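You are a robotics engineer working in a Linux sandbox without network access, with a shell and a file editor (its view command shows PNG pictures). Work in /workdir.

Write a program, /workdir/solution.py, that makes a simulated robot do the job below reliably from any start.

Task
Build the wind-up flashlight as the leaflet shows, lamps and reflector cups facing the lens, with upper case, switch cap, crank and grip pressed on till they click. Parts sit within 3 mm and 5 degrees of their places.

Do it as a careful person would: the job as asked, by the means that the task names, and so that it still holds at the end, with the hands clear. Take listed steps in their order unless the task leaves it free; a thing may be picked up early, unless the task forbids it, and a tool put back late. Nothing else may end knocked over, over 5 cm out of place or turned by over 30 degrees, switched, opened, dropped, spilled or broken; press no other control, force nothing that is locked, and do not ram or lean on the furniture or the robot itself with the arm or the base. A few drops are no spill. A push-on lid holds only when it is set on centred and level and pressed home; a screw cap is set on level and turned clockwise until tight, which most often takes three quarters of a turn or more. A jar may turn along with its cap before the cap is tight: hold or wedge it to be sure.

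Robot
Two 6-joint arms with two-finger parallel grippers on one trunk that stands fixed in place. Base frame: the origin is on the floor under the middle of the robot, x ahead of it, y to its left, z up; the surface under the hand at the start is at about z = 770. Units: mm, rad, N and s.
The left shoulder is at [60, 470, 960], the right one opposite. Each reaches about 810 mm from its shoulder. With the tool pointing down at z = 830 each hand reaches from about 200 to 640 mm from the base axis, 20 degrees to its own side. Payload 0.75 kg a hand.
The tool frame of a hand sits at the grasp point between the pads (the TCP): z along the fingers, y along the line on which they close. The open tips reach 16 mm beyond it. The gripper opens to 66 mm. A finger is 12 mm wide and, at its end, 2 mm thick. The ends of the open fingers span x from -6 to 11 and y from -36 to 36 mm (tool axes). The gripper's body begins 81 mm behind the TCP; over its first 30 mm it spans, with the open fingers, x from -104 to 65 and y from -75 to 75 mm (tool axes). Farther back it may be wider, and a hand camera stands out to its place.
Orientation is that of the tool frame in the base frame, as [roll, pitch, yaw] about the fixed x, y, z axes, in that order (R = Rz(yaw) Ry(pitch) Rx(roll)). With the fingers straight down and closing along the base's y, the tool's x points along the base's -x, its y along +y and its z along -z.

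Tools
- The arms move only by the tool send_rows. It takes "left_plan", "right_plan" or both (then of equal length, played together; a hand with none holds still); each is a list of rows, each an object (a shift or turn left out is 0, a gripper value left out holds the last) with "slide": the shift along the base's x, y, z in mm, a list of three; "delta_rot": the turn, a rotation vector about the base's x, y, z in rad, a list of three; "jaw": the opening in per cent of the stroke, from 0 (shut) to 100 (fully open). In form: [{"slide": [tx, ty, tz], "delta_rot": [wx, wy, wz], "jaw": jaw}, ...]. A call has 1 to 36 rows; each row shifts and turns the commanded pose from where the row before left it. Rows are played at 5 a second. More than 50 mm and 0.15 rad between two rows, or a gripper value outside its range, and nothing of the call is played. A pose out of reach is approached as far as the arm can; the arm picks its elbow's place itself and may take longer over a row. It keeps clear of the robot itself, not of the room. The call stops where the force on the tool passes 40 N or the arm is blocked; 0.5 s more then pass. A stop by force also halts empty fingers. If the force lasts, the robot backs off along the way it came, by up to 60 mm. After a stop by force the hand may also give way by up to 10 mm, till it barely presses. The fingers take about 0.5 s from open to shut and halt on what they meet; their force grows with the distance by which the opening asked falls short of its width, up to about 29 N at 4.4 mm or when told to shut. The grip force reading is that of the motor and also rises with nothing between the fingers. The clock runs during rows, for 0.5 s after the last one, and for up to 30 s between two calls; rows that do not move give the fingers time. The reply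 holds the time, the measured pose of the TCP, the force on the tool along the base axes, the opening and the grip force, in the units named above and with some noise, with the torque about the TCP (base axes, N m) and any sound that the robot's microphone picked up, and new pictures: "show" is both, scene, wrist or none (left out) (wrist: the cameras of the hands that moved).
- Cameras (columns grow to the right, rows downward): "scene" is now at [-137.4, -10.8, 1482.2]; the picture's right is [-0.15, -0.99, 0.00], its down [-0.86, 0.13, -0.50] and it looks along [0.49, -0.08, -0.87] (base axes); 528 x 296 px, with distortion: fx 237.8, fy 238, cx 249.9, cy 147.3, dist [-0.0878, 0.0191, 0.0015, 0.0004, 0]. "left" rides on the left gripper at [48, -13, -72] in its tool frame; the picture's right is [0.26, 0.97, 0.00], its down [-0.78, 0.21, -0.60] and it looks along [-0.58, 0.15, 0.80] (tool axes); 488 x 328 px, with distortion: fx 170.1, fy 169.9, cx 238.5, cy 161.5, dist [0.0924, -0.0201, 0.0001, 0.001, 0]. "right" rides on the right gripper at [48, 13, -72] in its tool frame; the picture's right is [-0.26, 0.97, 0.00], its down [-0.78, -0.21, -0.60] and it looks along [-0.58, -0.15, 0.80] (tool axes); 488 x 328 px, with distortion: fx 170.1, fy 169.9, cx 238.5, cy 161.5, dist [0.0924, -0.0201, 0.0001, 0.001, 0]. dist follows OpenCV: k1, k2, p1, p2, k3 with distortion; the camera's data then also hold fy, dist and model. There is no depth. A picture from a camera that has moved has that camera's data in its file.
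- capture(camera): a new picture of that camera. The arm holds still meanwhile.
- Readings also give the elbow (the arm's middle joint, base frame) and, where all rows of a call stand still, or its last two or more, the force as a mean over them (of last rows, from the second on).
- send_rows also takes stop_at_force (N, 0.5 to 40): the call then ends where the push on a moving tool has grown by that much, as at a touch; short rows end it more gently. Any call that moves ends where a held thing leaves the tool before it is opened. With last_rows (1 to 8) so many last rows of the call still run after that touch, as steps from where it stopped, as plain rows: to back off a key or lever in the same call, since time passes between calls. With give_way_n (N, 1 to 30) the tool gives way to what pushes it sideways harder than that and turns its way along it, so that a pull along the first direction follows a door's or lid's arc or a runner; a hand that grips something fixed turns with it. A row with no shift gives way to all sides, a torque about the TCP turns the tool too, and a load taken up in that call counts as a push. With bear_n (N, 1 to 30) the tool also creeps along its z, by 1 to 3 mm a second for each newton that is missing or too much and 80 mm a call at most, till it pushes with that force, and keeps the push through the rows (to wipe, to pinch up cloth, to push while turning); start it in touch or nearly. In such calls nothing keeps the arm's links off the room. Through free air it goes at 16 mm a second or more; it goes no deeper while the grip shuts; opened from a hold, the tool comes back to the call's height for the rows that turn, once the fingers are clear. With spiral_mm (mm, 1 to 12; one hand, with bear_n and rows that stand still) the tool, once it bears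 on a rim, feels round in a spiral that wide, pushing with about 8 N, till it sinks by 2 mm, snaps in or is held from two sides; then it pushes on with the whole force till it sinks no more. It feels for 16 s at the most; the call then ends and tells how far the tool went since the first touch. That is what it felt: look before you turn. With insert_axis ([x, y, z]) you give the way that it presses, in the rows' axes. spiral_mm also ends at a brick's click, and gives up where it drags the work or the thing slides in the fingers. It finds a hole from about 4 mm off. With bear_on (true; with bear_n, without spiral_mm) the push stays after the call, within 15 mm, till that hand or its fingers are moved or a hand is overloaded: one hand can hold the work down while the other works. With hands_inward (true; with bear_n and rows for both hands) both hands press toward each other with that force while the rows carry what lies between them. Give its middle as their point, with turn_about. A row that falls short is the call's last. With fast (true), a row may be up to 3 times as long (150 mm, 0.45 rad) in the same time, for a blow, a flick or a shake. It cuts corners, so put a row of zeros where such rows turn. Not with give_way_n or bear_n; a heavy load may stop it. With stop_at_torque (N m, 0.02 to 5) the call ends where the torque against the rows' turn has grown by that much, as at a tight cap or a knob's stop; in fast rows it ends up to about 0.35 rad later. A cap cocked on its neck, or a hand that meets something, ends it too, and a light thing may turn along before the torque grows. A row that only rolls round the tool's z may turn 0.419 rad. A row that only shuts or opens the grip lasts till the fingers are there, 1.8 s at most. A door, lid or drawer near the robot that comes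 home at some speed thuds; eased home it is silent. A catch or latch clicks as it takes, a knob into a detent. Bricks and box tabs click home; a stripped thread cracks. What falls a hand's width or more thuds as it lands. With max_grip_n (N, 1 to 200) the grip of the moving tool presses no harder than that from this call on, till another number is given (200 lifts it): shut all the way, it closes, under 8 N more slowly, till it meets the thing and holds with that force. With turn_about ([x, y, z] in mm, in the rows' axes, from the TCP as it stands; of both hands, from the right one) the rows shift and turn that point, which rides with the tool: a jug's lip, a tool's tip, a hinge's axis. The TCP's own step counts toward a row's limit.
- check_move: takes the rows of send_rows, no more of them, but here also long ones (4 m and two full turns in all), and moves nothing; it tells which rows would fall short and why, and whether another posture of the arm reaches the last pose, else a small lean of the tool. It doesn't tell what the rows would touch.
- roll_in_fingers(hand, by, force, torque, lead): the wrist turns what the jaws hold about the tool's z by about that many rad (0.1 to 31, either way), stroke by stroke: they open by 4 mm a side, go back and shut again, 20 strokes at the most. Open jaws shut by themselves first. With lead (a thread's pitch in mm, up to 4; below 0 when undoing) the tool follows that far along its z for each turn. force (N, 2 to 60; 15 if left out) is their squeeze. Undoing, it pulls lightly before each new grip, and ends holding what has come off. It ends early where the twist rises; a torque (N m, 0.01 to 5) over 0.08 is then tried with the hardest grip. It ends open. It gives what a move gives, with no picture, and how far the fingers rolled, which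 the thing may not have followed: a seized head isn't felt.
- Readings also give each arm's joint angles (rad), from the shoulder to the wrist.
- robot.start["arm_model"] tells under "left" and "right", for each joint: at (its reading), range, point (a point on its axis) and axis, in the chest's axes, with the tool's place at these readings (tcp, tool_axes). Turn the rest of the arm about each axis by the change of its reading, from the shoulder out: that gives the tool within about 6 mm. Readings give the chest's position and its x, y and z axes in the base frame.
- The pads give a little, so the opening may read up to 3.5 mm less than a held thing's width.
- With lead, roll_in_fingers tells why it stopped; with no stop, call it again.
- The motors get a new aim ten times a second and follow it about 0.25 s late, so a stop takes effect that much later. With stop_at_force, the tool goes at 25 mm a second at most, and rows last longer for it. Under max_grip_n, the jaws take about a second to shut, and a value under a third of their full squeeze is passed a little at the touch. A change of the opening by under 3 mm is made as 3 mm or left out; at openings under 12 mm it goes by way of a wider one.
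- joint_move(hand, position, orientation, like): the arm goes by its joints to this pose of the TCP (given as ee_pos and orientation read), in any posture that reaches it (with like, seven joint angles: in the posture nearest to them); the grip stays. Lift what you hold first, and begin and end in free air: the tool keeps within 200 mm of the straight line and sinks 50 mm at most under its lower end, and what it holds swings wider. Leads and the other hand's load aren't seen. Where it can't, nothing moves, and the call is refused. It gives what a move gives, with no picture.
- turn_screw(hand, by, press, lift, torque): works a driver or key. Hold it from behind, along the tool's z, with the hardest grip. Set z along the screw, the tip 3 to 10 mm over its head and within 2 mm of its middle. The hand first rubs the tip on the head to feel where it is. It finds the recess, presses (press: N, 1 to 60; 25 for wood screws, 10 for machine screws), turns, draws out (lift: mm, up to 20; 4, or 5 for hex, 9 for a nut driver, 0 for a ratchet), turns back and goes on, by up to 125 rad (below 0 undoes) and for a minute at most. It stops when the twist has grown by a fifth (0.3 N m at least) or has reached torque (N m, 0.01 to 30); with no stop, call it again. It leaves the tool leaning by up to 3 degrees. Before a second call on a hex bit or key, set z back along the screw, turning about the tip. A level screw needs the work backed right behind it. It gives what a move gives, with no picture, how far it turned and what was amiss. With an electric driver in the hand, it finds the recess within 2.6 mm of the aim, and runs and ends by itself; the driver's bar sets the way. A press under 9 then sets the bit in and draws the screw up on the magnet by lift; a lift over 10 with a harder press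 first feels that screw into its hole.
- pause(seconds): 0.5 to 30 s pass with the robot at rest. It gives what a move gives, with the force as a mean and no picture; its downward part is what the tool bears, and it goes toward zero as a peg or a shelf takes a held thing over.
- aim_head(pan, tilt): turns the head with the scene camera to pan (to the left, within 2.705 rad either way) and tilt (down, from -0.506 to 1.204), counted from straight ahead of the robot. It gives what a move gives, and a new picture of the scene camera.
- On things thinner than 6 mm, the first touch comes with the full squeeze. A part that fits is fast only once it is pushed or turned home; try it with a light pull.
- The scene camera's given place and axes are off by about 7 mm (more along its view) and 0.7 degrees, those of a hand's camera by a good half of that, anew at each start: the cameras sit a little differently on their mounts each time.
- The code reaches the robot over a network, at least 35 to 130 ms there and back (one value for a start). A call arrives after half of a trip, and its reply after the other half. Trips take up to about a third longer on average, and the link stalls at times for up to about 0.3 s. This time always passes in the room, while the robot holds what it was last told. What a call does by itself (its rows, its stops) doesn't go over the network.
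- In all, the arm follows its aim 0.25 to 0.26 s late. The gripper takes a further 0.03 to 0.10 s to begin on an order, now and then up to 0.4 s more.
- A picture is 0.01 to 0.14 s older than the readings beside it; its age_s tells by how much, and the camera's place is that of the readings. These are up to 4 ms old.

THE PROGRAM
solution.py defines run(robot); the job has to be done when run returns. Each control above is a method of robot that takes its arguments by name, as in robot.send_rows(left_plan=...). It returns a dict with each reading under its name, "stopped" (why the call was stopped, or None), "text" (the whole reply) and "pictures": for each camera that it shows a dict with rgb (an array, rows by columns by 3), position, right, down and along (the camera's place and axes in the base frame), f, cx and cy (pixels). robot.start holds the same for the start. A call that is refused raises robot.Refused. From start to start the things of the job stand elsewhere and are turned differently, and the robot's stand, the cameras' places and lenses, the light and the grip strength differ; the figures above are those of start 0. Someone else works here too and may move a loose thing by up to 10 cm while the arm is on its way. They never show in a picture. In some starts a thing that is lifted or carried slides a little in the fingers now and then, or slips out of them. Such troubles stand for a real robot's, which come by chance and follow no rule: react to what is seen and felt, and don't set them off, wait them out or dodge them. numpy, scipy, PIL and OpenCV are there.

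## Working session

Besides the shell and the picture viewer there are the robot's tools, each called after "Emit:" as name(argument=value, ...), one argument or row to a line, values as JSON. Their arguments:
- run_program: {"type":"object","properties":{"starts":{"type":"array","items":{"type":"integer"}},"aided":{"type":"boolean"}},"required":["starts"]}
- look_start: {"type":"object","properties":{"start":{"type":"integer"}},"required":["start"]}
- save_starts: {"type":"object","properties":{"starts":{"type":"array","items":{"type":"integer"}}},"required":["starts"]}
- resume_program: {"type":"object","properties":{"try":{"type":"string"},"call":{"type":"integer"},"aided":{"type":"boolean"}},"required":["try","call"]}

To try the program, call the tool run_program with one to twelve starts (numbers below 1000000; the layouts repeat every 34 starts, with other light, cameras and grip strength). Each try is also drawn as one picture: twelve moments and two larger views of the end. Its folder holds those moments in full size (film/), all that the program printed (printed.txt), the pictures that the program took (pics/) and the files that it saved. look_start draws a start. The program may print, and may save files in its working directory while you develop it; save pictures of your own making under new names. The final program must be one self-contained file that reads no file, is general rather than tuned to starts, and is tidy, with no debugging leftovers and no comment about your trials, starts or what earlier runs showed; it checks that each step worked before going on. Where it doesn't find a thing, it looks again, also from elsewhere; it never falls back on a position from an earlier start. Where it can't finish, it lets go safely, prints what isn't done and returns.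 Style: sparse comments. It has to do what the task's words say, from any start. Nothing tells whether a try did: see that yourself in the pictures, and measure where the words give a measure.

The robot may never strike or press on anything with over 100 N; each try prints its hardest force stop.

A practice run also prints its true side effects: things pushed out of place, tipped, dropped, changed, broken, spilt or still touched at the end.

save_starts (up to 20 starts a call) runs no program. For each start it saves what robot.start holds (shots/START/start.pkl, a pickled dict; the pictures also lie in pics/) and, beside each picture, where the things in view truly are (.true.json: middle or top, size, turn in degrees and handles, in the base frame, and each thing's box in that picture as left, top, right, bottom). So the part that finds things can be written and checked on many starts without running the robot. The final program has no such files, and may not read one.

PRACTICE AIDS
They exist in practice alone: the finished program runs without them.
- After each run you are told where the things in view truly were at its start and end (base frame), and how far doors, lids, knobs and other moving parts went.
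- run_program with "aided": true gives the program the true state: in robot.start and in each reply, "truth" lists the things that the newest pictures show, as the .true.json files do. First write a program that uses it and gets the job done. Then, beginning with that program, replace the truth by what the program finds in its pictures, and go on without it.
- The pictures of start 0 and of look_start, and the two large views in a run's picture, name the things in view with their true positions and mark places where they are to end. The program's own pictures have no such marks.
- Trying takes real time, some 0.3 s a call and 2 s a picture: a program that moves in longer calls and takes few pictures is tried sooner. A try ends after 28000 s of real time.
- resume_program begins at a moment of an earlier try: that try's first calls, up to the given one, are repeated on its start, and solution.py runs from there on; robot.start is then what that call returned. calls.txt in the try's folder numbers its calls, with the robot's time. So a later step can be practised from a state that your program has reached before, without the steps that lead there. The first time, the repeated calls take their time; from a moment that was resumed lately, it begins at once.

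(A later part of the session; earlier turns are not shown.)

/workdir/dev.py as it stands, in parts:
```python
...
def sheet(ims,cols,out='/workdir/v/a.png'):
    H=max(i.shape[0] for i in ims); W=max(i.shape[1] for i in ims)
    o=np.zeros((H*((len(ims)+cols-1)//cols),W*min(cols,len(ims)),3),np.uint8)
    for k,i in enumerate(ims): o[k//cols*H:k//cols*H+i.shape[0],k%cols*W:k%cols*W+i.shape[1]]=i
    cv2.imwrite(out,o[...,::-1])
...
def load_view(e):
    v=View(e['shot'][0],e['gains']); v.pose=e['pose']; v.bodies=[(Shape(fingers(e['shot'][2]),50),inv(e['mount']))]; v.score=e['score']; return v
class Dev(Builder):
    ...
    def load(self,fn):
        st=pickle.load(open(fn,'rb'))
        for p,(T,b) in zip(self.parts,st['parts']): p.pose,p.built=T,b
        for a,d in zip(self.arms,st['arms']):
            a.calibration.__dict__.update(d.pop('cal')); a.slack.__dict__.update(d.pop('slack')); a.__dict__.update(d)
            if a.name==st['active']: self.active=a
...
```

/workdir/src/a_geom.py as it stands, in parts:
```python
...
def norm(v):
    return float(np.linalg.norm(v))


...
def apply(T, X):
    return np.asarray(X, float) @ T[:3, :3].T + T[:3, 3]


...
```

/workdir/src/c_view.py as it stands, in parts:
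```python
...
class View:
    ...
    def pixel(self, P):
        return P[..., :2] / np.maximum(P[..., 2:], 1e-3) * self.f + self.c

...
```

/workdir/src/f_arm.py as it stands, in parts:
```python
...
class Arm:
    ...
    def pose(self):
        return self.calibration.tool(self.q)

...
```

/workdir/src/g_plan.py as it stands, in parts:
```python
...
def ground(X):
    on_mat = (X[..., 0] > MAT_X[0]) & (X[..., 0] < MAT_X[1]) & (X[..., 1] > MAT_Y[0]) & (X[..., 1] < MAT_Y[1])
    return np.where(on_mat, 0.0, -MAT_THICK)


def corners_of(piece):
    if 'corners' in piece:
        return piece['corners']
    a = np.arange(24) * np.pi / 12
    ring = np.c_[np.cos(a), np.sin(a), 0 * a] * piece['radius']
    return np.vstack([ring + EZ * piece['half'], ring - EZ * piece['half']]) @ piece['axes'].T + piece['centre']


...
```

```bash
cd /workdir; cat src/i_job.py dev.py
```

```text
# ---------------------------------------------------------------- the job

ORIGIN = np.zeros(3)


class Part:
    def __init__(self, name, kind, seat):
        self.name, self.kind, self.seat = name, kind, shift(*seat)
        self.pose, self.info, self.built = None, None, False
        self.dislike = np.zeros((2, len(kind.grasps)))

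    @property
    def centre(self):
        return apply(self.pose, self.kind.middle)


class Workshop:
    """The robot at its bench: it keeps track of the arms, the cameras and the parts."""

    def __init__(self, robot):
        self.robot = robot
        self.arms = [Arm(robot, name) for name in ('left', 'right')]
        self.parts = [Part(*step) for step in STEPS]
        self.clutter, self.active = None, None

    def bodies(self, but=None):
        return [(p.kind.shape, p.pose) for p in self.parts if p.pose is not None and p is not but]

    def scenery(self, but=None):
        return [(BENCH, I4), (TABLE_TOP, I4)] + self.bodies(but)

    def terrain(self, but=None):
        return Terrain([(BENCH, I4)] + self.bodies(but), self.clutter)

    def go(self, arm, T, jaw, terrain, load=np.zeros((0, 3)), spare=0):
        points = np.vstack([finger_points(max(arm.width, jaw or 0))[::7], BODY, load])
        arm.travel(T, lambda S: terrain.lift(shift(z=-spare) @ S, points) if terrain else 0, jaw)

    def park(self, arm):
        T = arm.calibration.room @ frame(DOWN, (300, -430 * arm.side, 1000))
        self.go(arm, T, 66, self.terrain() if arm.calibration.room is not I4 else None)

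    def use(self, arm):
        if self.active not in (None, arm):
            self.park(self.active)
        self.active = arm

    def find_bench(self):
        for arm in self.arms:
            self.park(arm)
        for pan, tilt in (0, 1.0), (0, 0.85), (0.25, 0.95), (-0.25, 0.95):
            bench = bench_in(self.robot.aim_head(pan=pan, tilt=tilt)['pictures']['scene'])
            if bench is not None:
                for arm in self.arms:
                    arm.calibration.room = inv(bench)
                return
        raise Trouble('the lower case was not found')

    def place_view(self, arm, shot, tries=2, learn=True, held=()):
        """The view of a shot, placed by the bench that it shows; that also calibrates the arm."""
        T, doubt = arm.calibration.expect(shot[1], ORIGIN)
        view = arm.view(*shot)
        view.bodies += [(shape, inv(arm.mount) @ H) for shape, H in held]
        fit = hunt([view], BENCH, I4, np.linalg.inv(doubt), self.scenery()[1:], tries)
        view.score = fit.score
        if fit.score > 0.15:
            view.pose = inv(fit.T) @ view.pose
            if learn:
                arm.calibration.learn(shot[1], ORIGIN, inv(fit.T) @ T, np.linalg.inv(fit.info))
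        return view

    def look(self, arm, held=(), free=True):
        return self.place_view(arm, arm.shot(free), held=held)

    def survey_shots(self, arm, places):
        self.use(arm)
        terrain, shots = self.terrain(), []
        for x, y, wish in places:
            T = lookout(arm, terrain, np.array([x * arm.side, y, 0]), 205, np.array(wish) * [arm.side, 1, 1], 60)[0]
            if T is not None:
                self.go(arm, T, 66, terrain, spare=45)
                shots.append(arm.shot())
        return shots

    def calibrate(self, arm):
        """Surveys the arm's side of the bench and learns the arm's errors from it."""
        shots = self.survey_shots(arm, [(30, -30, (0, -0.5, 1)), (20, 0, (0.7, 0, 1)), (60, 0, (-0.4, -0.5, 1)), (60, -130, (0.3, 0.3, 1)),
                                        (200, -130, (0, -0.3, 1)), (310, -110, (-0.3, 0, 1)), (290, 20, (0, -0.4, 1)),
                                        (170, 20, (0.4, -0.3, 1))])
        arm.find_fingers(shots)
        blank, results = arm.calibration, []
        for first in range(3):
            arm.calibration = deepcopy(blank)
            order = shots[first:3] + shots[:first] + shots[3:]
            score = np.mean([self.place_view(arm, shot, (32, 12, 8, 4)[min(k, 3)]).score for k, shot in enumerate(order)][:4])
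            results.append((score, arm.calibration))
            if score > 0.36:
                break
        score, arm.calibration = max(results, key=lambda r: r[0])
        if score < 0.2:
            raise Trouble(f'the {arm.name} arm could not be calibrated')
        return [self.place_view(arm, shot, learn=False) for shot in shots]

    def close_views(self, arm, centre, count=3):
        """Views of a place from several sides."""
        self.use(arm)
        terrain, views = self.terrain(), []
        home = apply(arm.calibration.room, shoulder(arm.side)) - centre
        for a in (0, 100, -100, 180)[:count]:
            wish = rot(EZ * a * DEG) @ unit(home * [1, 1, 0]) * 0.75 + EZ
            T = lookout(arm, terrain, centre, 140, wish, 25)[0]
            if T is not None:
                self.go(arm, T, 66, terrain)
                views.append(self.look(arm))
        return views

    def inspect(self, part, centre):
        arm = self.arms[int(centre[0] > -20)]
        views = self.close_views(arm, centre)
        fit = locate(part.kind, views, centre, self.scenery(part))
        self.note(part, 'inspect', fit, views[0])
        part.pose = fit.T


def about(info, point):
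    """Information on a pose about a point, told about an origin from which the point lies so."""
    lever = np.eye(6)
    lever[:3, 3:] = np.cross(np.eye(3), point).T
    return lever.T @ info @ lever


class Builder(Workshop):
    def note(self, *args):
        pass

    def hover(self, arm, T, tolerance=0.9):
        """Goes straight to a pose and sees to it that the tool is turned as asked."""
        arm.line(T)
        for _ in range(3):
            if norm(gap(T, arm.pose)[3:]) > tolerance * DEG:
                arm.line(T)

    def take(self, arm, part, grasp):
        """Grips a part and lifts it; returns its pose in the hand."""
        kind, G, width = part.kind, part.kind.grasps[grasp], part.kind.widths[grasp]
        self.go(arm, shift(z=28) @ part.pose @ G, np.clip(width + PICK_PLAY, 10, 66), self.terrain())
        fit = hunt([self.look(arm)], kind.shape, part.pose, about(spread([0.8, 0.8, 0.3], [1, 1, 1.5]), part.pose[:3, :3] @ kind.middle), self.scenery(part))
        self.note(part, 'before', fit, fit.outlines[0].view, gap(fit.T, part.pose))
        part.pose = fit.T
        self.hover(arm, shift(z=9) @ part.pose @ G)
        fit = hunt([self.look(arm)], kind.shape, part.pose, about(spread([0.4, 0.4, 0.3], [1, 1, 1]), part.pose[:3, :3] @ kind.middle), self.scenery(part))
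        self.note(part, 'near', fit, fit.outlines[0].view, gap(fit.T, part.pose))
        part.pose = fit.T
        goal = apply(part.pose @ G, PAD)
        for z in 6, 3, 1:
            arm.step(PAD, goal + EZ * z)
        arm.settle(PAD, goal, 0.45)
        d = gap(inv(arm.pose) @ part.pose @ G @ shift(*PAD), shift(*PAD))
        self.note(part, 'grasp miss', None, None, d)
        H = nudge(shift(*PAD), d * [1, 0, 1, 0, 1, 0]) @ shift(*-PAD) @ inv(G)
        arm.grip(0)
        self.note(part, 'shut', None, None, None, arm)
        part.pose = None
        start = apply(arm.pose, PAD)
        for z in 3, 7, 12:
            arm.step(PAD, start + EZ * z)
        return H

    def in_hand(self, arm, part, H, sure=False, free=True):
        shape = part.kind.shape
        view = self.look(arm, [(shape, H)], free)
        view.bodies.pop()
        tool = view.pose @ inv(arm.mount)
        scale = 0.5 if sure else 1
        info = spread(np.array([0.6, 0.3, 0.5]) * scale, np.array([0.8, 2, 0.8]) * scale, tool[:3, :3])
        fit = hunt([view], shape, tool @ H, about(info, tool[:3, :3] @ (PAD - H[:3, 3])), self.scenery(part))
        self.note(part, 'in hand', fit, view, gap(inv(tool) @ fit.T, H))
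        return inv(tool) @ fit.T

    def lower(self, arm, point, goal, depth):
        """Lowers a point of the tool over a goal until it is down to depth or blocked; returns its height."""
        heights, stalls = [apply(arm.pose, point)[2] - goal[2]], 0
        while heights[-1] > depth + 0.4 and stalls < 2 and len(heights) < 25:
            arm.step(point, goal + EZ * max(heights[-1] - 2.2, depth - 0.6), free=False)
            heights.append(apply(arm.pose, point)[2] - goal[2])
            stalls = stalls + 1 if heights[-2] - heights[-1] < 0.3 else 0
            self.note(None, 'lower', None, None, apply(arm.pose, point) - goal, arm)
        return heights[-1]

    def let_go(self, arm, width):
        arm.grip(width)
        arm.push(PAD, np.zeros(3), 2)
        start = apply(arm.pose, PAD)
        for z in 3, 7, 12, 18:
            arm.step(PAD, start + EZ * z)

    def put_down(self, arm, part, H, T):
        self.go(arm, shift(z=15) @ T @ inv(H), None, self.terrain(), apply(H, part.kind.shape.points[::5]))
        H = self.in_hand(arm, part, H)
        self.hover(arm, shift(z=7) @ T @ inv(H))
        self.lower(arm, PAD, apply(T @ inv(H), PAD), -0.3)
        self.let_go(arm, min(arm.width + 2 + PICK_PLAY, 66))
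        part.pose = T

    def insert(self, arm, part, H, T, width):
        kind = part.kind
        rise = T[2, 3] - part.seat[2, 3] if T[2, 2] > 0 else apply(T, kind.middle)[2] - apply(part.seat, kind.middle)[2]
        T = shift(z=-rise) @ T
        tip = apply(inv(T), part.seat[:3, 3])
        self.go(arm, shift(z=kind.entry + 18) @ T @ inv(H), None, self.terrain(), apply(H, kind.shape.points[::5]))
        H = self.in_hand(arm, part, H)
        self.hover(arm, shift(z=kind.entry + 6) @ T @ inv(H), 0.6)
        H = self.in_hand(arm, part, H, True)
        point, goal = apply(H, tip), part.seat[:3, 3]
        self.note(part, 'turn', None, None, gap(arm.pose @ H, T))
        arm.settle(point, goal + EZ * (kind.entry + 2.2), 0.3, 8)
        height = self.lower(arm, point, goal, rise)
        if height > max(kind.entry - 2, rise + 1):
            arm.send(np.zeros((2, 6)), free=False, bear_n=4, spiral_mm=3, insert_axis=[0, 0, -1])
            self.note(part, 'spiral', None, None, apply(arm.pose, point) - goal, arm)
        if apply(arm.pose, point)[2] - goal[2] > rise + 1 or kind.clicks:
            for force in (4, 8, 14, 20, 26) if kind.clicks else (4, 8):
                arm.push(point, -EZ * force, 3)
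                self.note(part, 'push %d' % force, None, None, apply(arm.pose, point) - goal, arm)
                if 'click' in arm.reply['text']:
                    break
        arm.push(point, np.zeros(3), 3)
        self.note(part, 'relaxed', None, None, apply(arm.pose, point) - goal, arm)
        self.let_go(arm, min(width + SEAT_PLAY + 0.5, 66))
        part.pose = T
        views = self.close_views(arm, part.centre, 2)
        fit = hunt(views, kind.shape, T, spread([1, 1, 3], 3), self.scenery(part), 4)
        self.note(part, 'seated', fit, views[0], gap(fit.T, T))

    def build(self, part):
        for _ in range(4):
            cost, move = plan(self.arms, part, self.terrain(part))
            if move is None:
                raise Trouble('no grasp')
            k, grasp, part.pose, T, last = move
            arm, G = self.arms[k], part.kind.grasps[grasp]
            print(part.name, arm.name, 'cost %.1f' % cost, 'w', part.kind.widths[grasp], 'lean %.0f/%.0f' % tuple(angle((S @ G)[:3, 2], -EZ) / DEG for S in (part.pose, T)), last)
            self.use(arm)
            H = self.take(arm, part, grasp)
            if last:
                return self.insert(arm, part, H, T, part.kind.widths[grasp])
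            self.put_down(arm, part, H, T)
            self.inspect(part, part.centre)
import glob,pickle,sys,time
for _f in sorted(glob.glob('/workdir/src/*.py')):
    exec(compile(open(_f).read(),_f,'exec'))
np.set_printoptions(suppress=True,linewidth=200,precision=2)
def sheet(ims,cols,out='/workdir/v/a.png'):
    H=max(i.shape[0] for i in ims); W=max(i.shape[1] for i in ims)
    o=np.zeros((H*((len(ims)+cols-1)//cols),W*min(cols,len(ims)),3),np.uint8)
    for k,i in enumerate(ims): o[k//cols*H:k//cols*H+i.shape[0],k%cols*W:k%cols*W+i.shape[1]]=i
    cv2.imwrite(out,o[...,::-1])
def overlay(view,items,centre=None,size=(120,120),s=3,label='',others=(),gamma=1.0,flip=True):
    """items: list of (shape,T)"""
    outs=[Outline(view,sh,T,[b for k,b in enumerate(items) if k!=i]+list(others)) for i,(sh,T) in enumerate(items)]
    if centre is None:
        uv=outs[0].uv; centre=(uv.min(0)+uv.max(0))/2 if len(uv) else view.c
    x0=np.array(centre)-np.array(size)/2
    g=np.stack(np.meshgrid(np.arange(int(size[0]*s)),np.arange(int(size[1]*s))),-1)/s+x0
    im=(255*(np.clip(view.sample(g),0,255)/255)**gamma).astype(np.uint8)
    for k,o in enumerate(outs):
        for u,b in zip(o.uv,o.border):
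            p=np.rint((u-x0)*s).astype(int)
            if 0<=p[0]<im.shape[1] and 0<=p[1]<im.shape[0]:
                im[p[1]:p[1]+(1 if s<4 else 2),p[0]:p[0]+(1 if s<4 else 2)]=[(0,255,0) if b else (0,255,255),(255,0,255),(255,255,0),(255,255,255)][k%4]
    im=im[::-1,::-1].copy() if flip else im
    cv2.putText(im,label,(3,13),0,0.45,(255,255,255),1)
    return im
def bundle(make,P,items,rounds=((4,1),(3,1),(2,1),(1.5,1),(1.5,1)),fixed=(),sig=3.0,step=1.5137,verbose=True,crease=0.5):
    """items: list of dict(views,T,info,[prior],[others],[kw]); make(p,**kw)->pieces. Refines P and each T"""
    names=[k for k in P if k not in fixed]; P=dict(P); P0=dict(P)
    def mk(P,kw): return Shape(make(type('o',(),P),**kw),step)
    for it in items: it.setdefault('prior',it['T'])
    for reach,_ in rounds:
        cache={}; blocks=[]
        for it in items:
            T=it['T']; rows=[]
            for v in it['views']:
                kw=getattr(v,'kw',it.get('kw',{})); key=repr(kw)
                if key not in cache:
                    sh=mk(P,kw); alt=[]
                    for k in names:
                        for e in (1e-3,-1e-3):
                            a=mk({**P,k:P[k]+e},kw)
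                            if len(a.edges(EZ*100+EX*100)[0])==len(sh.edges(EZ*100+EX*100)[0]): break
                        alt.append((a,e))
                    cache[key]=sh,alt
                sh,alt=cache[key]
                o=Outline(v,sh,T,it.get('others',()))
                if 'keep' in it: o.only(it['keep'](o))
                if len(o.uv)<4: continue
                uv,J=edge_rows(o,T); off,st=o.search(uv,reach)
                eye=inv(inv(v.pose)@T)[:3,3]
                Jp=np.array([((a.edges(eye)[0][o.index]-o.X)@T[:3,:3].T*J[:,:3]).sum(1)/e for a,e in alt]).T.reshape(len(J),len(names))
                rows.append((J,Jp,off,st*np.where(o.border,1,crease)*np.minimum(o.length,1.5)))
            blocks.append([np.concatenate(z) for z in zip(*rows)] if rows else None)
        xp=np.zeros(len(names)); xs=[np.zeros(6) for _ in items]
        for width in np.array([1,.6,.4,.3,.25])*reach:
            H=np.eye(len(names))/sig**2; g=-np.array([P[k]-P0[k] for k in names])/sig**2; keep=[]
            for it,b,x in zip(items,blocks,xs):
                if b is None: keep.append(None); continue
                J,Jp,off,w0=b; res=off-J@x-Jp@xp; w=w0/(1+(res/width)**2)**2/0.5**2
                A=it['info']+J.T@(w[:,None]*J); B=J.T@(w[:,None]*Jp); a=J.T@(w*off)-it['info']@gap(it['T'],it['prior'])
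                Ai=np.linalg.inv(A); H+=Jp.T@(w[:,None]*Jp)-B.T@Ai@B; g+=Jp.T@(w*off)-B.T@Ai@a; keep.append((Ai,B,a))
                it['score']=(w0*np.exp(-.5*(res/.6)**2)).sum()/len(w0); it['rms']=np.sqrt((w*res**2).sum()/w.sum()); it['A']=A
            xp=np.linalg.solve(H,g); xs=[k[0]@(k[2]-k[1]@xp) if k else np.zeros(6) for k in keep]
        for it,x in zip(items,xs): it['T']=nudge(it['T'],x)
        for k,d in zip(names,xp): P[k]=float(P[k]+d)
    sd=np.sqrt(np.diag(np.linalg.inv(H)))
    if verbose: print(', '.join('%s=%.2f(%.2f)'%(k,P[k],s) for k,s in zip(names,sd))); print('score',np.array([it.get('score',0) for it in items]),'rms',np.mean([it.get('rms',0) for it in items]))
    return P
def tool_of(r,h): return frame(Rotation.from_euler('xyz',r[h+'_orientation']).as_matrix(),r[h+'_ee_pos'])
def obj(P): return type('o',(),P)
def mount_of(L,h,n=12):
    """camera pose in the true tool frame from the fingers"""
    E=[e for e in L if h in e['r'].get('pictures',{}) and e['r'][h+'_width']>64]
    E=E[::max(1,len(E)//n)]; V=[]
    Cs=[inv(tool_of(e['r'],h))@View(e['r']['pictures'][h]).pose for e in E]
    C=nudge(Cs[0],np.mean([gap(c,Cs[0]) for c in Cs],0))
    for e in E:
        v=View(e['r']['pictures'][h]); v.pose=C; V.append(v)
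    sh=Shape(fingers(65.9)[0:4])
    best=max((Fit(V[:3],sh,shift(0,0,z),spread(4,.5),reaches=(8,5,3,2),prior=np.eye(4)) for z in(-6,0,6)),key=lambda f:f.score)
    f=Fit(V,sh,best.T,spread(4,.5),reaches=(2,1.5),prior=np.eye(4))
    return inv(f.T)@C
def view_of(e,h,mount):
    v=View(e['r']['pictures'][h]); v.pose=tool_of(e['r'],h)@mount; v.bodies=[(Shape(fingers(e['r'][h+'_width'])),inv(mount))]; v.h_=h; v.e=e
    return v

import json
LAY=json.load(open('/workdir/layouts.json'))
def case_of(s):
    b=LAY[str(s%34)]
    if s%34==7: return frame(rot([0,0,-np.pi/2]),[570,20,779])
    if 'lamp board' in b: c=b['lamp board'][0]['centre']; return frame(rot([0,0,-np.pi/2]),[c[0],c[1]+135,779])
    c=b['front lens'][0]['centre']; return frame(rot([0,0,-np.pi/2]),[c[0],c[1]+195,779])
U=np.array([1,1,1,57.3,57.3,57.3])

def truth_of(robot):
    tr={t['name']:t for t in robot.start.get('truth',[])}
    return min(LAY,key=lambda k:sum(min([norm(np.array(t['centre'])-u['centre']) for u in LAY[k].get(n,[])]+[99]) for n,t in tr.items()))
TNAME=dict(zip([s[0] for s in STEPS],['dynamo','storage cell','storage cell','small gear','middle gear','drive gear','lamp board','triple reflector','front lens','upper case','winding crank','switch cap','crank grip']))
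def true_part(L,name):
    l=LAY[str(int(L)%34)].get(TNAME[name],[]); k=int(name=='second cell')
    if len(l)<=k: return None,None
    return apply(inv(case_of(int(L))),l[k]['centre']),l[k]
def record(ws,LOG):
    f=ws.place_view
    def g(arm,shot,*a,**k):
        v=f(arm,shot,*a,**k); v.rec=dict(arm=arm.name,shot=shot,pose=v.pose,mount=arm.mount,gains=arm.gains,score=v.score,tag=getattr(ws,'tag','')); LOG.append(v.rec); return v
    ws.place_view=g
def load_view(e):
    v=View(e['shot'][0],e['gains']); v.pose=e['pose']; v.bodies=[(Shape(fingers(e['shot'][2]),50),inv(e['mount']))]; v.score=e['score']; return v
class Dev(Builder):
    ims=[]; low=[]
    def note(self,part,tag,fit=None,view=None,d=None,arm=None):
        if tag=='lower': self.low.append('%.1f,%.1f,%.1f'%tuple(d)); return
        if self.low: print('   lower',' '.join(self.low)); self.low.clear()
        s='   '+tag
        if fit is not None: s+=' %.2f'%fit.score
        if d is not None: s+=' '+','.join('%.1f'%x for x in d*U[:len(d)])
        if arm is not None:
            r=arm.reply; s+=' w%.1f F%s'%(arm.width,','.join('%.0f'%x for x in r[arm.name+'_contact_force']))
            s+=' '+' | '.join(l[:110] for l in r['text'].split('\n') if not l.startswith(('left_','right_','time','chest','head','truth','left joints','right joints')))
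        print(s,flush=True)
        if fit is not None and view is not None:
            w=max(70,part.kind.radius*2.6*view.f/norm(view.pose[:3,3]-apply(fit.T,part.kind.middle)))
            self.ims.append(overlay(view,[(part.kind.shape,fit.T)],None,(w,w),180/w,part.name[:7]+' '+tag,gamma=.75,others=self.scenery(part)))
            k=(len(self.ims)-1)//40; sheet(self.ims[k*40:],10,'ov%d.png'%k)
    def save(self,name,calls):
        st=dict(calls=calls,parts=[(p.pose,p.built) for p in self.parts],active=self.active and self.active.name,arms=[{k:v for k,v in a.__dict__.items() if k not in('robot','calibration','slack','reply')}|dict(cal=a.calibration.__dict__,slack=a.slack.__dict__) for a in self.arms])
        pickle.dump(st,open(name+'.pkl','wb')); print('saved',name,calls)
    def load(self,fn):
        st=pickle.load(open(fn,'rb'))
        for p,(T,b) in zip(self.parts,st['parts']): p.pose,p.built=T,b
        for a,d in zip(self.arms,st['arms']):
            a.calibration.__dict__.update(d.pop('cal')); a.slack.__dict__.update(d.pop('slack')); a.__dict__.update(d)
            if a.name==st['active']: self.active=a
class Count:
    def __init__(s,r,n=0):
        s.r=r; s.n=n; s.start=r.start; s.Refused=r.Refused
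        if n: s.start={**r.start,'pictures':pickle.load(open('/workdir/shots/0/start.pkl','rb'))['pictures']}
    def __getattr__(s,k):
        f=getattr(s.r,k)
        def g(*a,**kw): s.n+=1; return f(*a,**kw)
        return g
```

```bash
cd /workdir; cat runs/019_start0/solution.py; echo ------; cat t18.py; echo ------; cat t19.py; echo -----; cat t20.py; ls runs; ls shots | head -50
```

```text
import sys; sys.path.insert(0,'/workdir')
from dev import *
from t20 import rough_pose
import traceback
def run(robot):
    robot=Count(robot); L=truth_of(robot); ws=Dev(robot); ws.find_bench()
    for p in ws.parts: p.pose=rough_pose(L,p.name,p.kind)
    keep=[p.pose for p in ws.parts]
    for p in ws.parts: p.pose=None
    for a in ws.arms: ws.calibrate(a)
    for p,T in zip(ws.parts,keep): p.pose=T
    for k,p in enumerate(ws.parts):
        ws.save('s%d'%k,robot.n)
        try: ws.inspect(p,p.centre); ws.build(p)
        except Exception: traceback.print_exc(file=sys.stdout); break
    print('end',robot.n,time.process_time())
------
from dev import *
ims=[]
for s in sys.argv[1].split(','):
    D=pickle.load(open(f'runs/018_start{s}/log.pkl','rb')); V=[load_view(e) for e in D['survey']]
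    x,y=np.meshgrid(np.arange(-480,480,1.2),np.arange(160,-260,-1.2)); X=np.stack([x,y,0*x],-1); X[...,2]=ground(X)
    best=np.full(x.shape,1e9); im=np.zeros(x.shape+(3,))
    for v in V:
        uv=v.see(X); d=np.linalg.norm(X-v.pose[:3,3],axis=-1); ok=v.shows(uv)&(apply(inv(v.pose),X)[...,2]>20)
        g=np.stack(np.meshgrid(np.arange(0,v.w,4),np.arange(0,v.h,4)),-1); m=(cast(v.bodies,v.rays(g.reshape(-1,2)))[2]==FINGER).reshape(g.shape[:2])
        m=cv2.resize(cv2.dilate(m.astype(np.uint8),np.ones((5,5))),(v.w,v.h)); i=np.clip(uv,0,[v.w-1,v.h-1]).astype(int); ok&=m[i[...,1],i[...,0]]==0
        k=ok&(d<best); best[k]=d[k]; im[k]=v.sample(uv)[k]
    ims.append((255*(np.clip(im,0,255)/255)**.7).astype(np.uint8))
sheet(ims,2)
------
from dev import *
ims=[]; rng=np.random.default_rng(0); names=sys.argv[2].split(',') if len(sys.argv)>2 else None
for s in sys.argv[1].split(','):
    D=pickle.load(open(f'runs/018_start{s}/log.pkl','rb'))
    for n,k,_ in STEPS:
        if n not in D['close'] or (names and not any(x in n for x in names)): continue
        c,t=true_part(s,n); V=[load_view(e) for e in D['close'][n]]; t0=time.time()
        if not V: print(s,n,'no views'); continue
        f=locate(k,V,c+rng.normal(size=3)*2,[(BENCH,I4),(TABLE_TOP,I4)])
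        ax=EY if k.spins else EZ; T2=f.T@shift(*k.middle)@turn(ax*np.pi)@shift(*-k.middle); f2=polish(k,V,Fit(V,k.shape,T2,rest_info(k,T2),[(BENCH,I4),(TABLE_TOP,I4)],(3,2,1.5)),[(BENCH,I4),(TABLE_TOP,I4)],3); print('twin %.2f %.2f'%(merit(f),merit(f2)),end=' ')
        R=f.T[:3,:3]; yaw=np.arctan2(R[1,0],R[0,0])/DEG-90
        print(s,'%-12s'%n,'%.2f'%f.score,'off',(apply(f.T,k.middle)-c).round(1),'tilt %.0f/%s'%(angle(R[:,2],EZ)/DEG,t['tilt']),'' if k.spins else 'yaw %.1f'%(wrap((yaw-t['yaw'])*DEG)/DEG),len(V),np.array([v.score for v in V]),'%.1fs'%(time.time()-t0))
        w=max(40,k.radius*3.0); ims+=[overlay(v,[(k.shape,f.T)],None,(w,w),(200 if names else 150)/w,s+n[:8],gamma=.75) for v in V[:3 if names else 1]]
sheet(ims,9 if names else 12)
-----
from dev import *
class FakeArm:
    def __init__(s,side,B): s.side=side; s.calibration=Calibration(side); s.calibration.room=inv(B); s.name='LR'[side>0]
def rough_pose(L,n,k):
    c,t=true_part(L,n)
    if c is None: return None
    yaw=(t['yaw']+90)*DEG; tilt=t['tilt']
    if tilt>160: up=k.ups[-1] if k is CRANK else -EZ
    elif tilt>70: up=k.ups[1]
    else: up=k.ups[0]
    R=rot(EZ*yaw)@align(up,EZ)
    if 10<tilt<70: R=rot(np.cross(EZ,mat_edge(c)[1])*tilt*DEG)@R
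    return set_down(k,R,c)
if __name__=='__main__':
  for L in sys.argv[1].split(',') if sys.argv[1]!='all' else range(34):
    B=case_of(int(L)); arms=[FakeArm(-1,B),FakeArm(1,B)]; P=[Part(*s) for s in STEPS]; out=[]; t0=time.time()
    for p in P: p.pose=rough_pose(L,p.name,p.kind)
    for p in P:
        if p.pose is None: p.pose=p.seat; continue
        ter=Terrain([(BENCH,I4)]+[(o.kind.shape,o.pose) for o in P if o is not p and o.pose is not None]); txt=[]
        for leg in range(4):
            cost,m=plan(arms,p,ter)
            if m is None: txt.append('FAIL'); break
            a,g,T0,T1,last=m; G=p.kind.grasps[g]; l0,l1=(angle((T@G)[:3,2],-EZ)/DEG for T in(T0,T1))
            txt.append('%s%.0f/%.0f'%(arms[a].name,l0,l1)+('w%.0f'%p.kind.widths[g] if len(set(p.kind.widths))>1 else '')+('=%.1f'%cost if leg==0 else '')+('^' if last and T1[2,3]-p.seat[2,3]>1 and T1[2,2]>0 else '')); p.pose=T1
            if last: break
        p.pose=p.seat; out.append(p.name.replace(' ','')[:4]+':'+'>'.join(txt))
    print(L,' '.join(out),'%.0fs'%(time.time()-t0),flush=True)
002_start1
004_start0
005_start0
006_start0
007_start0
008_start10
008_start24
008_start29
008_start9
009_start10
009_start24
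009_start29
009_start9
010_start12
010_start7
010_start8
011_start7
012_start0
013_start0
014_start0
015_start0
016_start0
017_start0
018_start14
018_start21
018_start24
018_start32
018_start9
019_start0
020_start0
021_start0
022_start0
023_start0
024_start0
025_start0
026_start0
027_start0
028_start0
029_start0
0
1
10
11
12
13
14
15
16
17
18
19
2
20
21
22
23
24
25
26
27
28
29
3
30
31
32
33
34
35
36
37
4
5
6
68
69
7
8
9
```

```bash
cd /workdir; cat runs/019_start0/printed.txt | cut -c1-200 | head -230
```

```text
saved s0 36
   inspect 0.37
dynamo left cost 0.5 w 8.6 lean 1/0 True
   before 0.49 -0.0,0.1,0.0,-0.0,0.1,0.0
   near 0.37 0.0,-0.1,-0.0,0.1,0.1,0.0
   grasp miss 0.4,-0.0,0.2,-0.0,-0.8,-0.4
   shut w5.3 F-4,4,3 
   in hand 0.19 -0.0,0.0,-0.0,-0.0,-0.1,0.0
   in hand 0.16 0.0,0.0,0.0,-0.0,0.0,0.0
   turn -0.8,-2.4,7.0,-0.2,0.3,0.3
   lower -0.1,-0.7,4.5 0.3,-0.4,2.1 0.8,0.6,1.3 0.3,0.5,0.3
   relaxed -0.1,-0.1,0.5 w5.3 F-1,2,-0 
   seated 0.28 -0.2,0.2,-0.1,-1.3,-0.7,-0.0
saved s1 83
   inspect 0.31
first cell left cost 0.6 w 15 lean 8/8 True
   before 0.39 -0.2,0.3,0.0,-0.1,-0.1,-0.0
   near 0.35 -0.1,0.0,-0.0,-0.0,-0.1,-0.0
   grasp miss -0.1,-0.2,0.6,0.1,-0.4,0.7
   shut w13.6 F1,-1,7 
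   in hand 0.16 -0.1,0.0,-0.0,-0.0,-0.0,0.0
   in hand 0.17 -0.0,0.0,-0.0,-0.0,-0.0,0.0
   turn -0.2,-1.0,11.4,-0.1,0.1,0.2
   lower 1.3,-0.5,6.1 1.6,0.1,4.6 1.8,0.2,4.7 1.6,0.3,4.7
   spiral 0.2,1.6,-0.3 w13.6 F-2,2,4 the left tool went since the first touch: [1.5, 1.7, -5.0] | stopped in row 2 (left hand): it sank and bears again, or is held from two sides; the commanded pose i
   relaxed 0.6,1.4,0.0 w13.6 F0,-0,-4 
   seated 0.16 -0.2,0.3,-0.4,-0.7,-0.5,0.0
saved s2 129
   inspect 0.33
second cell left cost 0.5 w 15 lean 0/0 True
   before 0.34 0.2,0.1,0.0,-0.0,0.0,0.0
   near 0.35 -0.0,0.0,0.0,-0.0,-0.1,-0.0
   grasp miss -0.2,-0.3,-0.3,-0.2,-0.2,0.0
   shut w13.4 F2,-0,6 
   in hand 0.16 -0.1,0.0,-0.0,0.0,0.1,-0.0
   in hand 0.21 -0.0,0.0,-0.0,0.0,0.0,-0.0
   turn -1.4,-1.3,6.8,-0.2,0.0,0.2
   lower 0.3,0.4,4.5 0.9,0.7,1.6 0.9,0.8,1.6 0.8,0.8,0.9 0.8,0.7,0.7 0.8,0.7,0.7
   relaxed 0.9,0.7,2.0 w13.3 F-5,7,-1 
   seated 0.20 0.0,0.1,0.1,-0.2,0.3,0.0
saved s3 171
   inspect 0.43
small gear left cost 0.0 w 11.6 lean 0/0 True
   before 0.48 0.4,-0.1,0.0,-0.0,-0.1,-0.0
   near 0.46 -0.1,0.1,0.0,0.0,0.0,-0.0
   grasp miss 0.1,-0.3,-0.4,-0.3,-0.4,0.1
   shut w9.4 F2,-1,4 
   in hand 0.28 0.1,0.0,-0.1,-0.0,0.3,-0.0
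   in hand 0.26 -0.0,0.0,-0.0,-0.0,0.1,0.0
   turn -1.8,-0.9,11.1,-0.1,0.3,-0.0
   lower 0.3,-0.4,7.4 0.1,0.1,6.0 0.4,0.3,4.2 0.1,0.0,2.0 0.1,0.1,0.9 0.4,0.2,1.0 0.8,0.5,1.1
   push 4 0.7,0.6,1.0 w9.4 F0,-0,11 
   push 8 0.5,0.7,1.0 w9.4 F2,-2,18 
   relaxed 0.8,0.4,0.9 w9.4 F2,-1,2 
   seated 0.41 0.7,0.6,0.6,-0.1,-0.2,0.0
saved s4 220
   inspect 0.25
middle gear left cost 0.2 w 11.6 lean 8/8 True
   before 0.34 0.2,-0.0,0.0,-0.1,0.0,-0.1
   near 0.28 -0.0,-0.0,0.0,-0.0,0.1,-0.0
   grasp miss 0.0,-0.3,-0.4,0.5,0.1,0.2
   shut w9.6 F1,-1,0 
   in hand 0.22 0.1,0.0,-0.0,-0.0,0.1,0.0
   in hand 0.21 0.0,0.0,-0.0,-0.0,0.0,0.0
   turn -1.0,-0.2,12.0,-0.1,-0.1,0.2
   lower 0.7,0.5,8.5 0.6,0.4,7.6 0.6,0.4,6.8 0.0,-0.0,4.4 0.5,0.3,3.7 0.3,0.2,2.9 0.5,0.4,2.1 0.4,0.3,1.9 0.3,0.3,1.7
   push 4 -0.4,-0.3,-0.6 w9.6 F-1,0,6 
   push 8 -0.6,-0.3,-0.6 w9.6 F1,-1,13 
   relaxed -0.4,-0.6,-0.6 w9.6 F-2,1,-1 
   seated 0.35 -0.0,0.0,-0.1,0.8,-0.0,0.0
saved s5 275
   inspect 0.35
drive gear left cost 0.0 w 9.0 lean 0/0 True
   before 0.32 -0.0,-0.0,0.0,0.1,-0.1,0.0
   near 0.24 0.0,-0.0,0.0,0.1,-0.1,0.0
   grasp miss 0.0,0.2,-0.7,-0.5,1.5,0.4
   shut w9.0 F1,0,7 
   in hand 0.14 -0.0,0.0,0.0,-0.0,-0.1,0.0
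   in hand 0.15 -0.0,0.0,-0.0,0.0,0.0,0.0
   turn -1.0,-0.6,12.0,-0.3,0.3,0.0
   lower 0.3,0.9,9.9 -0.2,0.2,7.9 0.3,0.6,7.0 0.4,0.8,6.8 0.3,0.3,6.1 0.2,0.3,4.2 -0.4,-0.3,1.1 -0.5,-0.1,-0.3
   relaxed -1.1,-1.1,-0.5 w9.0 F0,1,0 
   seated 0.19 -0.4,0.2,0.9,-0.5,-0.4,-0.0
saved s6 325
   inspect 0.32
lamp board right cost 0.7 w 3.0 lean 15/15 True
   before 0.33 0.2,-0.0,-0.0,0.0,0.1,0.2
   near 0.23 -0.0,0.0,-0.0,-0.0,-0.0,-0.1
   grasp miss -0.1,0.2,0.8,0.7,0.3,-0.4
   shut w1.9 F-3,-4,-0 
   in hand 0.13 0.0,-0.0,-0.0,0.0,0.0,-0.0
   in hand 0.14 0.0,-0.0,-0.0,-0.0,0.0,-0.0
   turn 2.9,1.1,16.7,-0.3,-0.3,-0.1
   lower 0.1,0.4,14.3 0.2,0.2,12.2 -0.2,0.4,10.4 0.2,0.4,8.6 0.2,0.4,6.8 -0.1,-0.7,3.4 -0.1,-0.6,1.5 -0.5,-0.4,0.6 -0.4,-0.3,0.6 -0.5,-0.3,0.6
   relaxed -0.7,-0.1,0.7 w1.9 F3,5,0 
   seated 0.14 -0.4,-0.1,1.1,0.3,-0.7,0.1
saved s7 377
   inspect 0.50
reflector right cost 12.6 w 48 lean 29/60 False
   before 0.56 0.2,0.1,0.1,0.1,0.0,-0.3
   near 0.62 -0.2,0.1,0.1,0.2,-0.1,0.0
   grasp miss -1.2,-0.8,0.7,0.4,-1.2,-0.8
   shut w47.0 F-5,-6,10 
   in hand 0.52 0.5,-0.5,-0.1,0.4,0.2,-0.8
   lower 0.2,0.2,0.5 -0.1,0.6,0.5 -0.1,0.7,0.5
   inspect 0.48
reflector right cost 0.9 w 48 lean 7/8 True
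   before 0.57 0.3,0.2,-0.0,-0.0,-0.2,-0.1
   near 0.62 0.2,0.1,-0.0,-0.0,-0.1,0.1
   grasp miss -0.1,-0.3,-0.1,1.1,-0.2,0.4
   shut w47.0 F-3,-2,0 
   in hand 0.27 0.3,0.1,0.2,-0.2,-0.7,0.2
   in hand 0.25 0.0,0.0,0.0,-0.0,-0.1,0.1
   turn 0.9,-0.3,17.3,-0.1,-0.5,0.0
   lower -0.5,0.4,17.2 -0.6,0.5,17.2
   spiral -1.8,0.8,3.5 w46.9 F-3,-4,0 the right tool went since the first touch: [0.3, 1.5, -13.8] | stopped in row 2 (right hand): it sank and bears again, or is held from two sides; the commanded po
   push 4 -1.8,1.0,3.4 w46.9 F1,2,3 
   push 8 -0.5,0.4,3.3 w46.9 F-0,2,6 
   relaxed -2.0,1.8,5.9 w46.9 F6,6,-2 
   seated 0.22 -0.6,0.8,1.5,-0.8,-0.4,0.5
saved s8 466
   inspect 0.64
lens right cost 2.8 w 48.0 lean 7/8 True
   before 0.63 0.1,0.2,-0.0,0.0,0.1,-0.0
   near 0.59 -0.1,0.0,0.0,-0.0,-0.0,-0.0
   grasp miss 0.0,-0.1,-0.2,0.7,-0.4,-0.1
   shut w46.9 F4,4,4 
   in hand 0.52 -0.3,-0.1,-0.1,0.1,-0.3,-0.1
   in hand 0.61 0.1,-0.0,0.0,0.0,0.1,-0.0
   turn 3.4,-0.3,17.0,-0.3,0.0,0.2
   lower -0.0,0.6,17.0 -0.1,0.7,17.0
   spiral -0.8,1.2,9.3 w46.9 F-5,-5,-0 the right tool went since the first touch: [0.4, 0.9, -7.5] | stopped in row 2 (right hand): it sank and bears again, or is held from two sides; the commanded po
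   push 4 1.2,0.8,9.5 w46.9 F-4,-5,-0 
   push 8 1.1,1.4,8.7 w46.9 F7,10,7 
   relaxed -0.8,1.7,12.7 w46.9 F-2,-4,-3 
   seated 0.42 -0.4,0.4,1.2,-0.7,-0.2,0.6
saved s9 513
   inspect 0.46
upper case left cost 0.0 w 56 lean 0/0 True
   before 0.61 -0.0,-0.3,-0.0,0.2,0.2,0.1
   near 0.58 -0.1,0.1,-0.1,0.1,-0.0,0.0
   grasp miss 0.0,0.4,-0.5,-0.4,-0.2,-0.1
   shut w55.0 F-0,1,7 
   in hand 0.35 -0.1,0.1,-0.1,-0.2,-0.0,-0.1
   in hand 0.41 -0.0,0.0,-0.0,-0.1,-0.0,-0.0
   turn 1.8,-0.2,21.9,0.3,-0.4,0.1
   lower -0.1,-0.4,16.2 0.3,0.1,15.2 0.5,0.3,14.9 0.5,0.7,14.9
   spiral 2.0,2.0,1.3 w55.0 F3,-4,4 the left tool went since the first touch: [0.7, -1.3, -13.1] | stopped in row 2 (left hand): it sank and bears again, or is held from two sides; the commanded pose 
   push 4 2.0,2.0,1.3 w55.0 F5,-6,6 
   push 8 2.0,2.0,1.3 w55.0 F2,-2,8 
   push 14 2.0,2.0,1.1 w55.0 F6,-4,15 
   push 20 1.8,2.0,1.1 w55.0 F5,-5,16 
   push 26 1.5,1.8,1.0 w54.9 F8,-8,23 
   relaxed 2.4,2.5,2.6 w54.9 F4,-4,-2 
   seated 0.15 1.5,0.1,1.2,0.4,0.5,-0.1
saved s10 562
   inspect 0.35
crank right cost 10.4 w 4.0 lean 37/54 False
   before 0.28 -0.0,0.1,-0.0,0.2,-0.0,0.0
   near 0.31 -0.1,0.1,0.1,0.2,0.1,-0.1
   grasp miss -0.3,-0.1,0.8,-0.5,-0.7,-0.2
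   shut w4.5 F-3,-3,2 
   in hand 0.38 -0.2,-0.1,0.7,0.2,-1.6,0.1
   lower 0.3,-0.3,12.1 1.3,0.6,10.6 0.7,0.7,10.4 0.2,0.8,10.0 0.0,0.8,10.0 -0.1,0.8,10.0
   inspect 0.39
crank left cost 0.2 w 17.6 lean 8/0 True
   before 0.47 -0.0,-0.4,-0.1,-0.0,-0.2,-0.6
   near 0.37 -0.2,-0.0,0.2,0.1,0.1,-0.1
   grasp miss 0.0,-0.7,-1.2,0.8,0.4,-0.1
   shut w17.1 F0,-2,-0 
   in hand 0.32 0.3,-0.4,0.1,-0.1,-1.6,-1.7
   in hand 0.28 0.0,-0.0,0.0,-0.0,-0.1,-0.1
   turn 0.1,-0.6,19.9,0.3,-0.1,-0.2
   lower 0.9,0.7,14.4 0.2,0.6,12.6 0.7,0.1,11.2 0.2,-0.0,9.3 0.1,-0.3,7.4 0.0,0.3,6.4 0.1,0.6,6.1 0.2,0.6,5.8 0.4,0.7,5.8
   push 4 0.3,0.4,6.0 w17.0 F1,1,10 
   push 8 0.2,0.2,5.5 w17.0 F-2,4,14 
   push 14 0.3,0.5,5.2 w17.0 F4,-3,23 heard: snap
   push 20 0.4,0.3,4.0 w17.1 F4,-3,26 
   push 26 -0.5,-0.1,-2.5 w17.0 F4,-3,26 
   relaxed -0.3,-0.5,-2.5 w17.0 F-4,5,-0 
   seated 0.38 -0.4,0.3,3.7,0.3,-3.8,0.3
saved s11 658
   inspect 0.06
switch cap right cost 0.9 w 14 lean 15/15 True
   before 0.03 -0.0,0.0,0.0,0.0,0.0,0.0
   near 0.03 -0.0,-0.0,0.0,0.0,-0.0,-0.0
   grasp miss -0.0,-0.0,0.8,1.1,-0.2,0.2
   shut w0.0 F-2,-3,0 
   in hand 0.03 0.0,0.0,0.0,-0.0,-0.0,0.0
   in hand 0.04 -0.0,-0.0,-0.0,0.0,-0.0,-0.0
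   turn 1.3,0.1,8.8,-0.5,0.0,-0.1
   lower 0.4,-0.0,6.1 0.1,0.2,4.5 -0.2,0.5,4.4 -0.9,0.7,4.3
   spiral -9.0,-4.2,-1.3 w0.0 F2,2,9 the right tool went since the first touch: [-5.0, 8.1, -5.4]
   push 4 -9.2,-4.0,-1.7 w0.0 F-8,-14,20 heard: snap
   push 8 -9.3,-3.5,-1.9 w0.0 F-10,-16,24 
   push 14 -9.2,-3.6,-2.0 w0.0 F-8,-14,28 
   push 20 -9.0,-3.8,-2.1 w0.0 F-6,-12,31 
   push 26 -8.1,-4.6,-2.1 w0.0 F-7,-13,37 
   relaxed -11.1,-2.8,-1.2 w0.0 F-6,-10,7 
   seated 0.02 -0.0,0.0,0.3,-0.0,-0.0,-0.0
saved s12 706
   inspect 0.32
grip right cost 4.0 w 14.6 lean 38/53 True
   before 0.28 -0.1,0.0,-0.0,0.0,-0.0,-0.1
   near 0.22 -0.0,-0.1,0.0,0.0,-0.0,-0.1
   grasp miss 0.1,-0.6,1.2,0.6,-0.5,-0.4
   shut w13.8 F8,4,4 
   in hand 0.23 -0.1,-0.0,-0.1,0.0,-0.2,-0.0
   in hand 0.25 -0.0,-0.0,-0.0,0.0,-0.1,-0.0
   turn 3.5,2.3,14.6,0.2,-0.3,-0.4
   lower -0.3,0.1,9.8 -0.6,-0.5,8.4 -0.4,-0.7,7.1 -0.3,-0.6,5.3 0.8,-0.7,1.2 1.0,-0.4,-2.1
   push 4 3.6,-4.3,-12.8 w13.8 F2,6,9 
   push 8 4.7,-6.1,-13.3 w13.8 F4,5,16 
   push 14 5.9,-8.0,-13.5 w13.9 F5,2,27 
   push 20 6.4,-10.6,-15.6 w14.1 F8,6,32 
   push 26 7.2,-11.1,-12.5 w13.9 F-1,-2,1 stops so far: 1, the hardest at 47 N | stopped in row 3 (right hand): the force on the tool passed its limit at 47 N (the readings are from after the
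   relaxed 4.8,-9.2,-8.2 w13.9 F-1,-1,-2 stops so far: 1, the hardest at 47 N
   seated 0.06 0.1,0.0,-0.7,0.0,0.2,-0.0
end 763 60.823141564
```

```bash
cd /workdir; export OMP_NUM_THREADS=1; python t18.py 9,24,21,14; python - <<'E'
import pickle
D=pickle.load(open('/workdir/runs/018_start9/log.pkl','rb')); print(len(D['survey']), [ (e['arm'],round(e['score'],2)) for e in D['survey']])
E
```

```text
16 [('left', 0.38), ('left', 0.36), ('left', 0.4), ('left', 0.41), ('left', 0.39), ('left', 0.35), ('left', 0.26), ('left', 0.49), ('right', 0.5), ('right', 0.44), ('right', 0.43), ('right', 0.48), ('right', 0.5), ('right', 0.21), ('right', 0.44), ('right', 0.36)]
```

View /workdir/v/a.png

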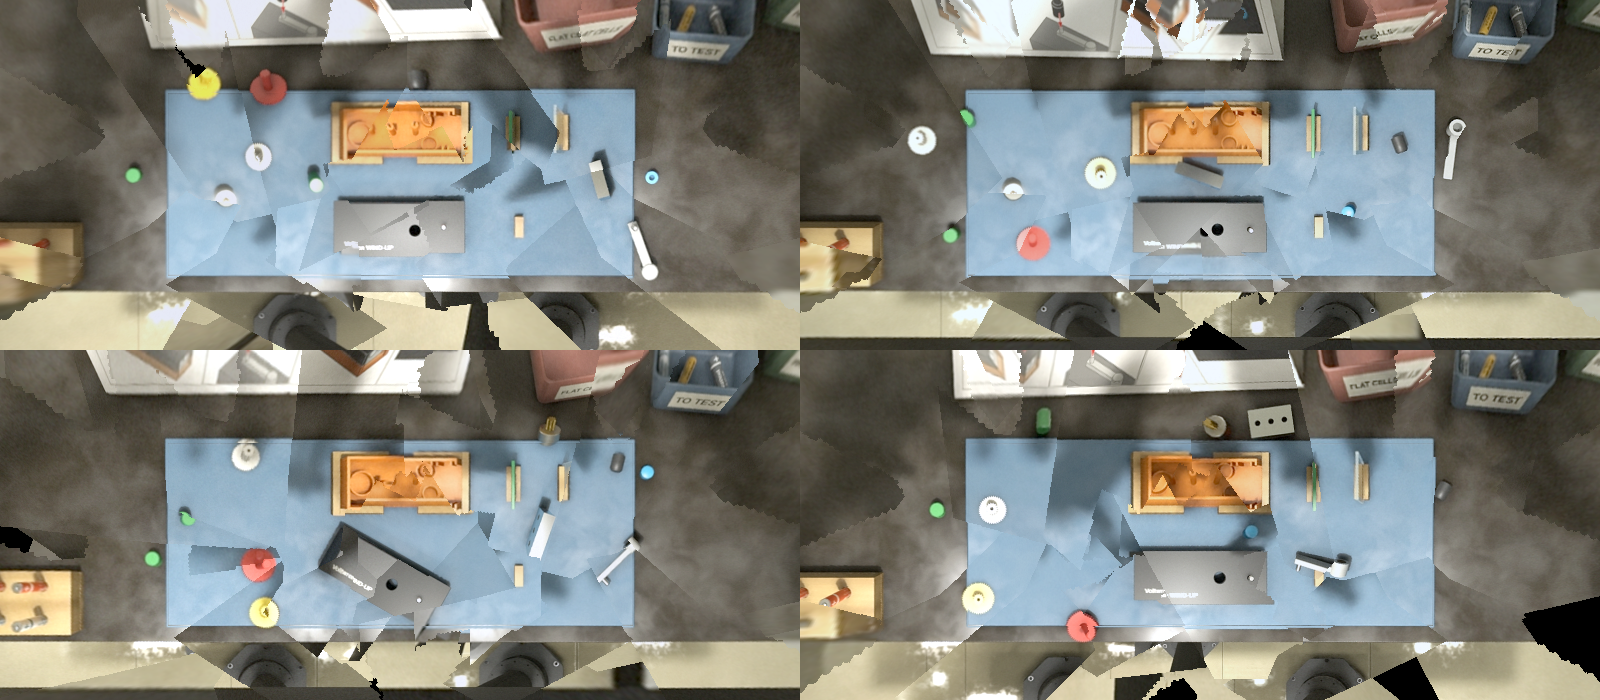

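```bash
cd /workdir; export OMP_NUM_THREADS=1; cat > t25.py <<'E'
from dev import *
def ground_map(V,h=3):
    x,y=np.meshgrid(np.arange(-420,420,2.0),np.arange(120,-200,-2.0)); X=np.stack([x,y,0*x],-1); X[...,2]=ground(X)+h
    T,W=[],[]
    for v in V:
        P=apply(inv(v.pose),X); uv=v.pixel(P); d=X-v.pose[:3,3]; r=np.linalg.norm(d,axis=-1)
        m=np.zeros((v.h,v.w),np.uint8)
        for sh,S in v.bodies:
            for pc in sh.pieces:
                Q=apply(S,corners_of(pc)); cv2.fillConvexPoly(m,cv2.convexHull(np.clip(v.pixel(Q),-5000,5000).astype(np.int32)),1)
        m=cv2.dilate(m,np.ones((9,9))); free=(v.inside&(m==0)).astype(np.float32)
        u=uv.astype(np.float32)
        w=cv2.remap(free,u,None,cv2.INTER_LINEAR)*(P[...,2]>20)*(200/r)**4*(-d[...,2]/r)
        T.append(cv2.remap(cv2.blur(v.tones,(2,2),anchor=(0,0))*0+v.tones,u,None,cv2.INTER_LINEAR)); W.append(w)
    return X,np.array(T),np.array(W)
def wmed(T,W):
    o=np.argsort(T,0); Ts=np.take_along_axis(T,o,0); c=np.cumsum(np.take_along_axis(np.broadcast_to(W[...,None],T.shape),o,0),0)
    return np.take_along_axis(Ts,(c<c[-1]/2).sum(0)[None].clip(0,len(T)-1),0)[0]
if __name__=='__main__':
  ims=[]
  for s in sys.argv[1].split(','):
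    D=pickle.load(open(f'runs/018_start{s}/log.pkl','rb')); V=[load_view(e) for e in D['survey']]; t0=time.time()
    X,T,W=ground_map(V); M=wmed(T,W); print(time.time()-t0)
    a=np.stack([(M[...,0]-3.5)*110,128+M[...,1]*500,128+M[...,2]*500],-1)
    ims+=[cv2.resize(np.clip(np.repeat(a[...,:1],3,-1),0,255).astype(np.uint8),None,fx=2,fy=2),cv2.resize(np.clip(np.stack([a[...,1],128+0*a[...,1],a[...,2]],-1),0,255).astype(np.uint8),None,fx=2,fy=2)]
  sheet(ims,2)
E
python t25.py 9,24,21,14,32
```

```text
0.4175453186035156
0.2894604206085205
0.2758748531341553
0.2439258098602295
0.2751805782318115
```

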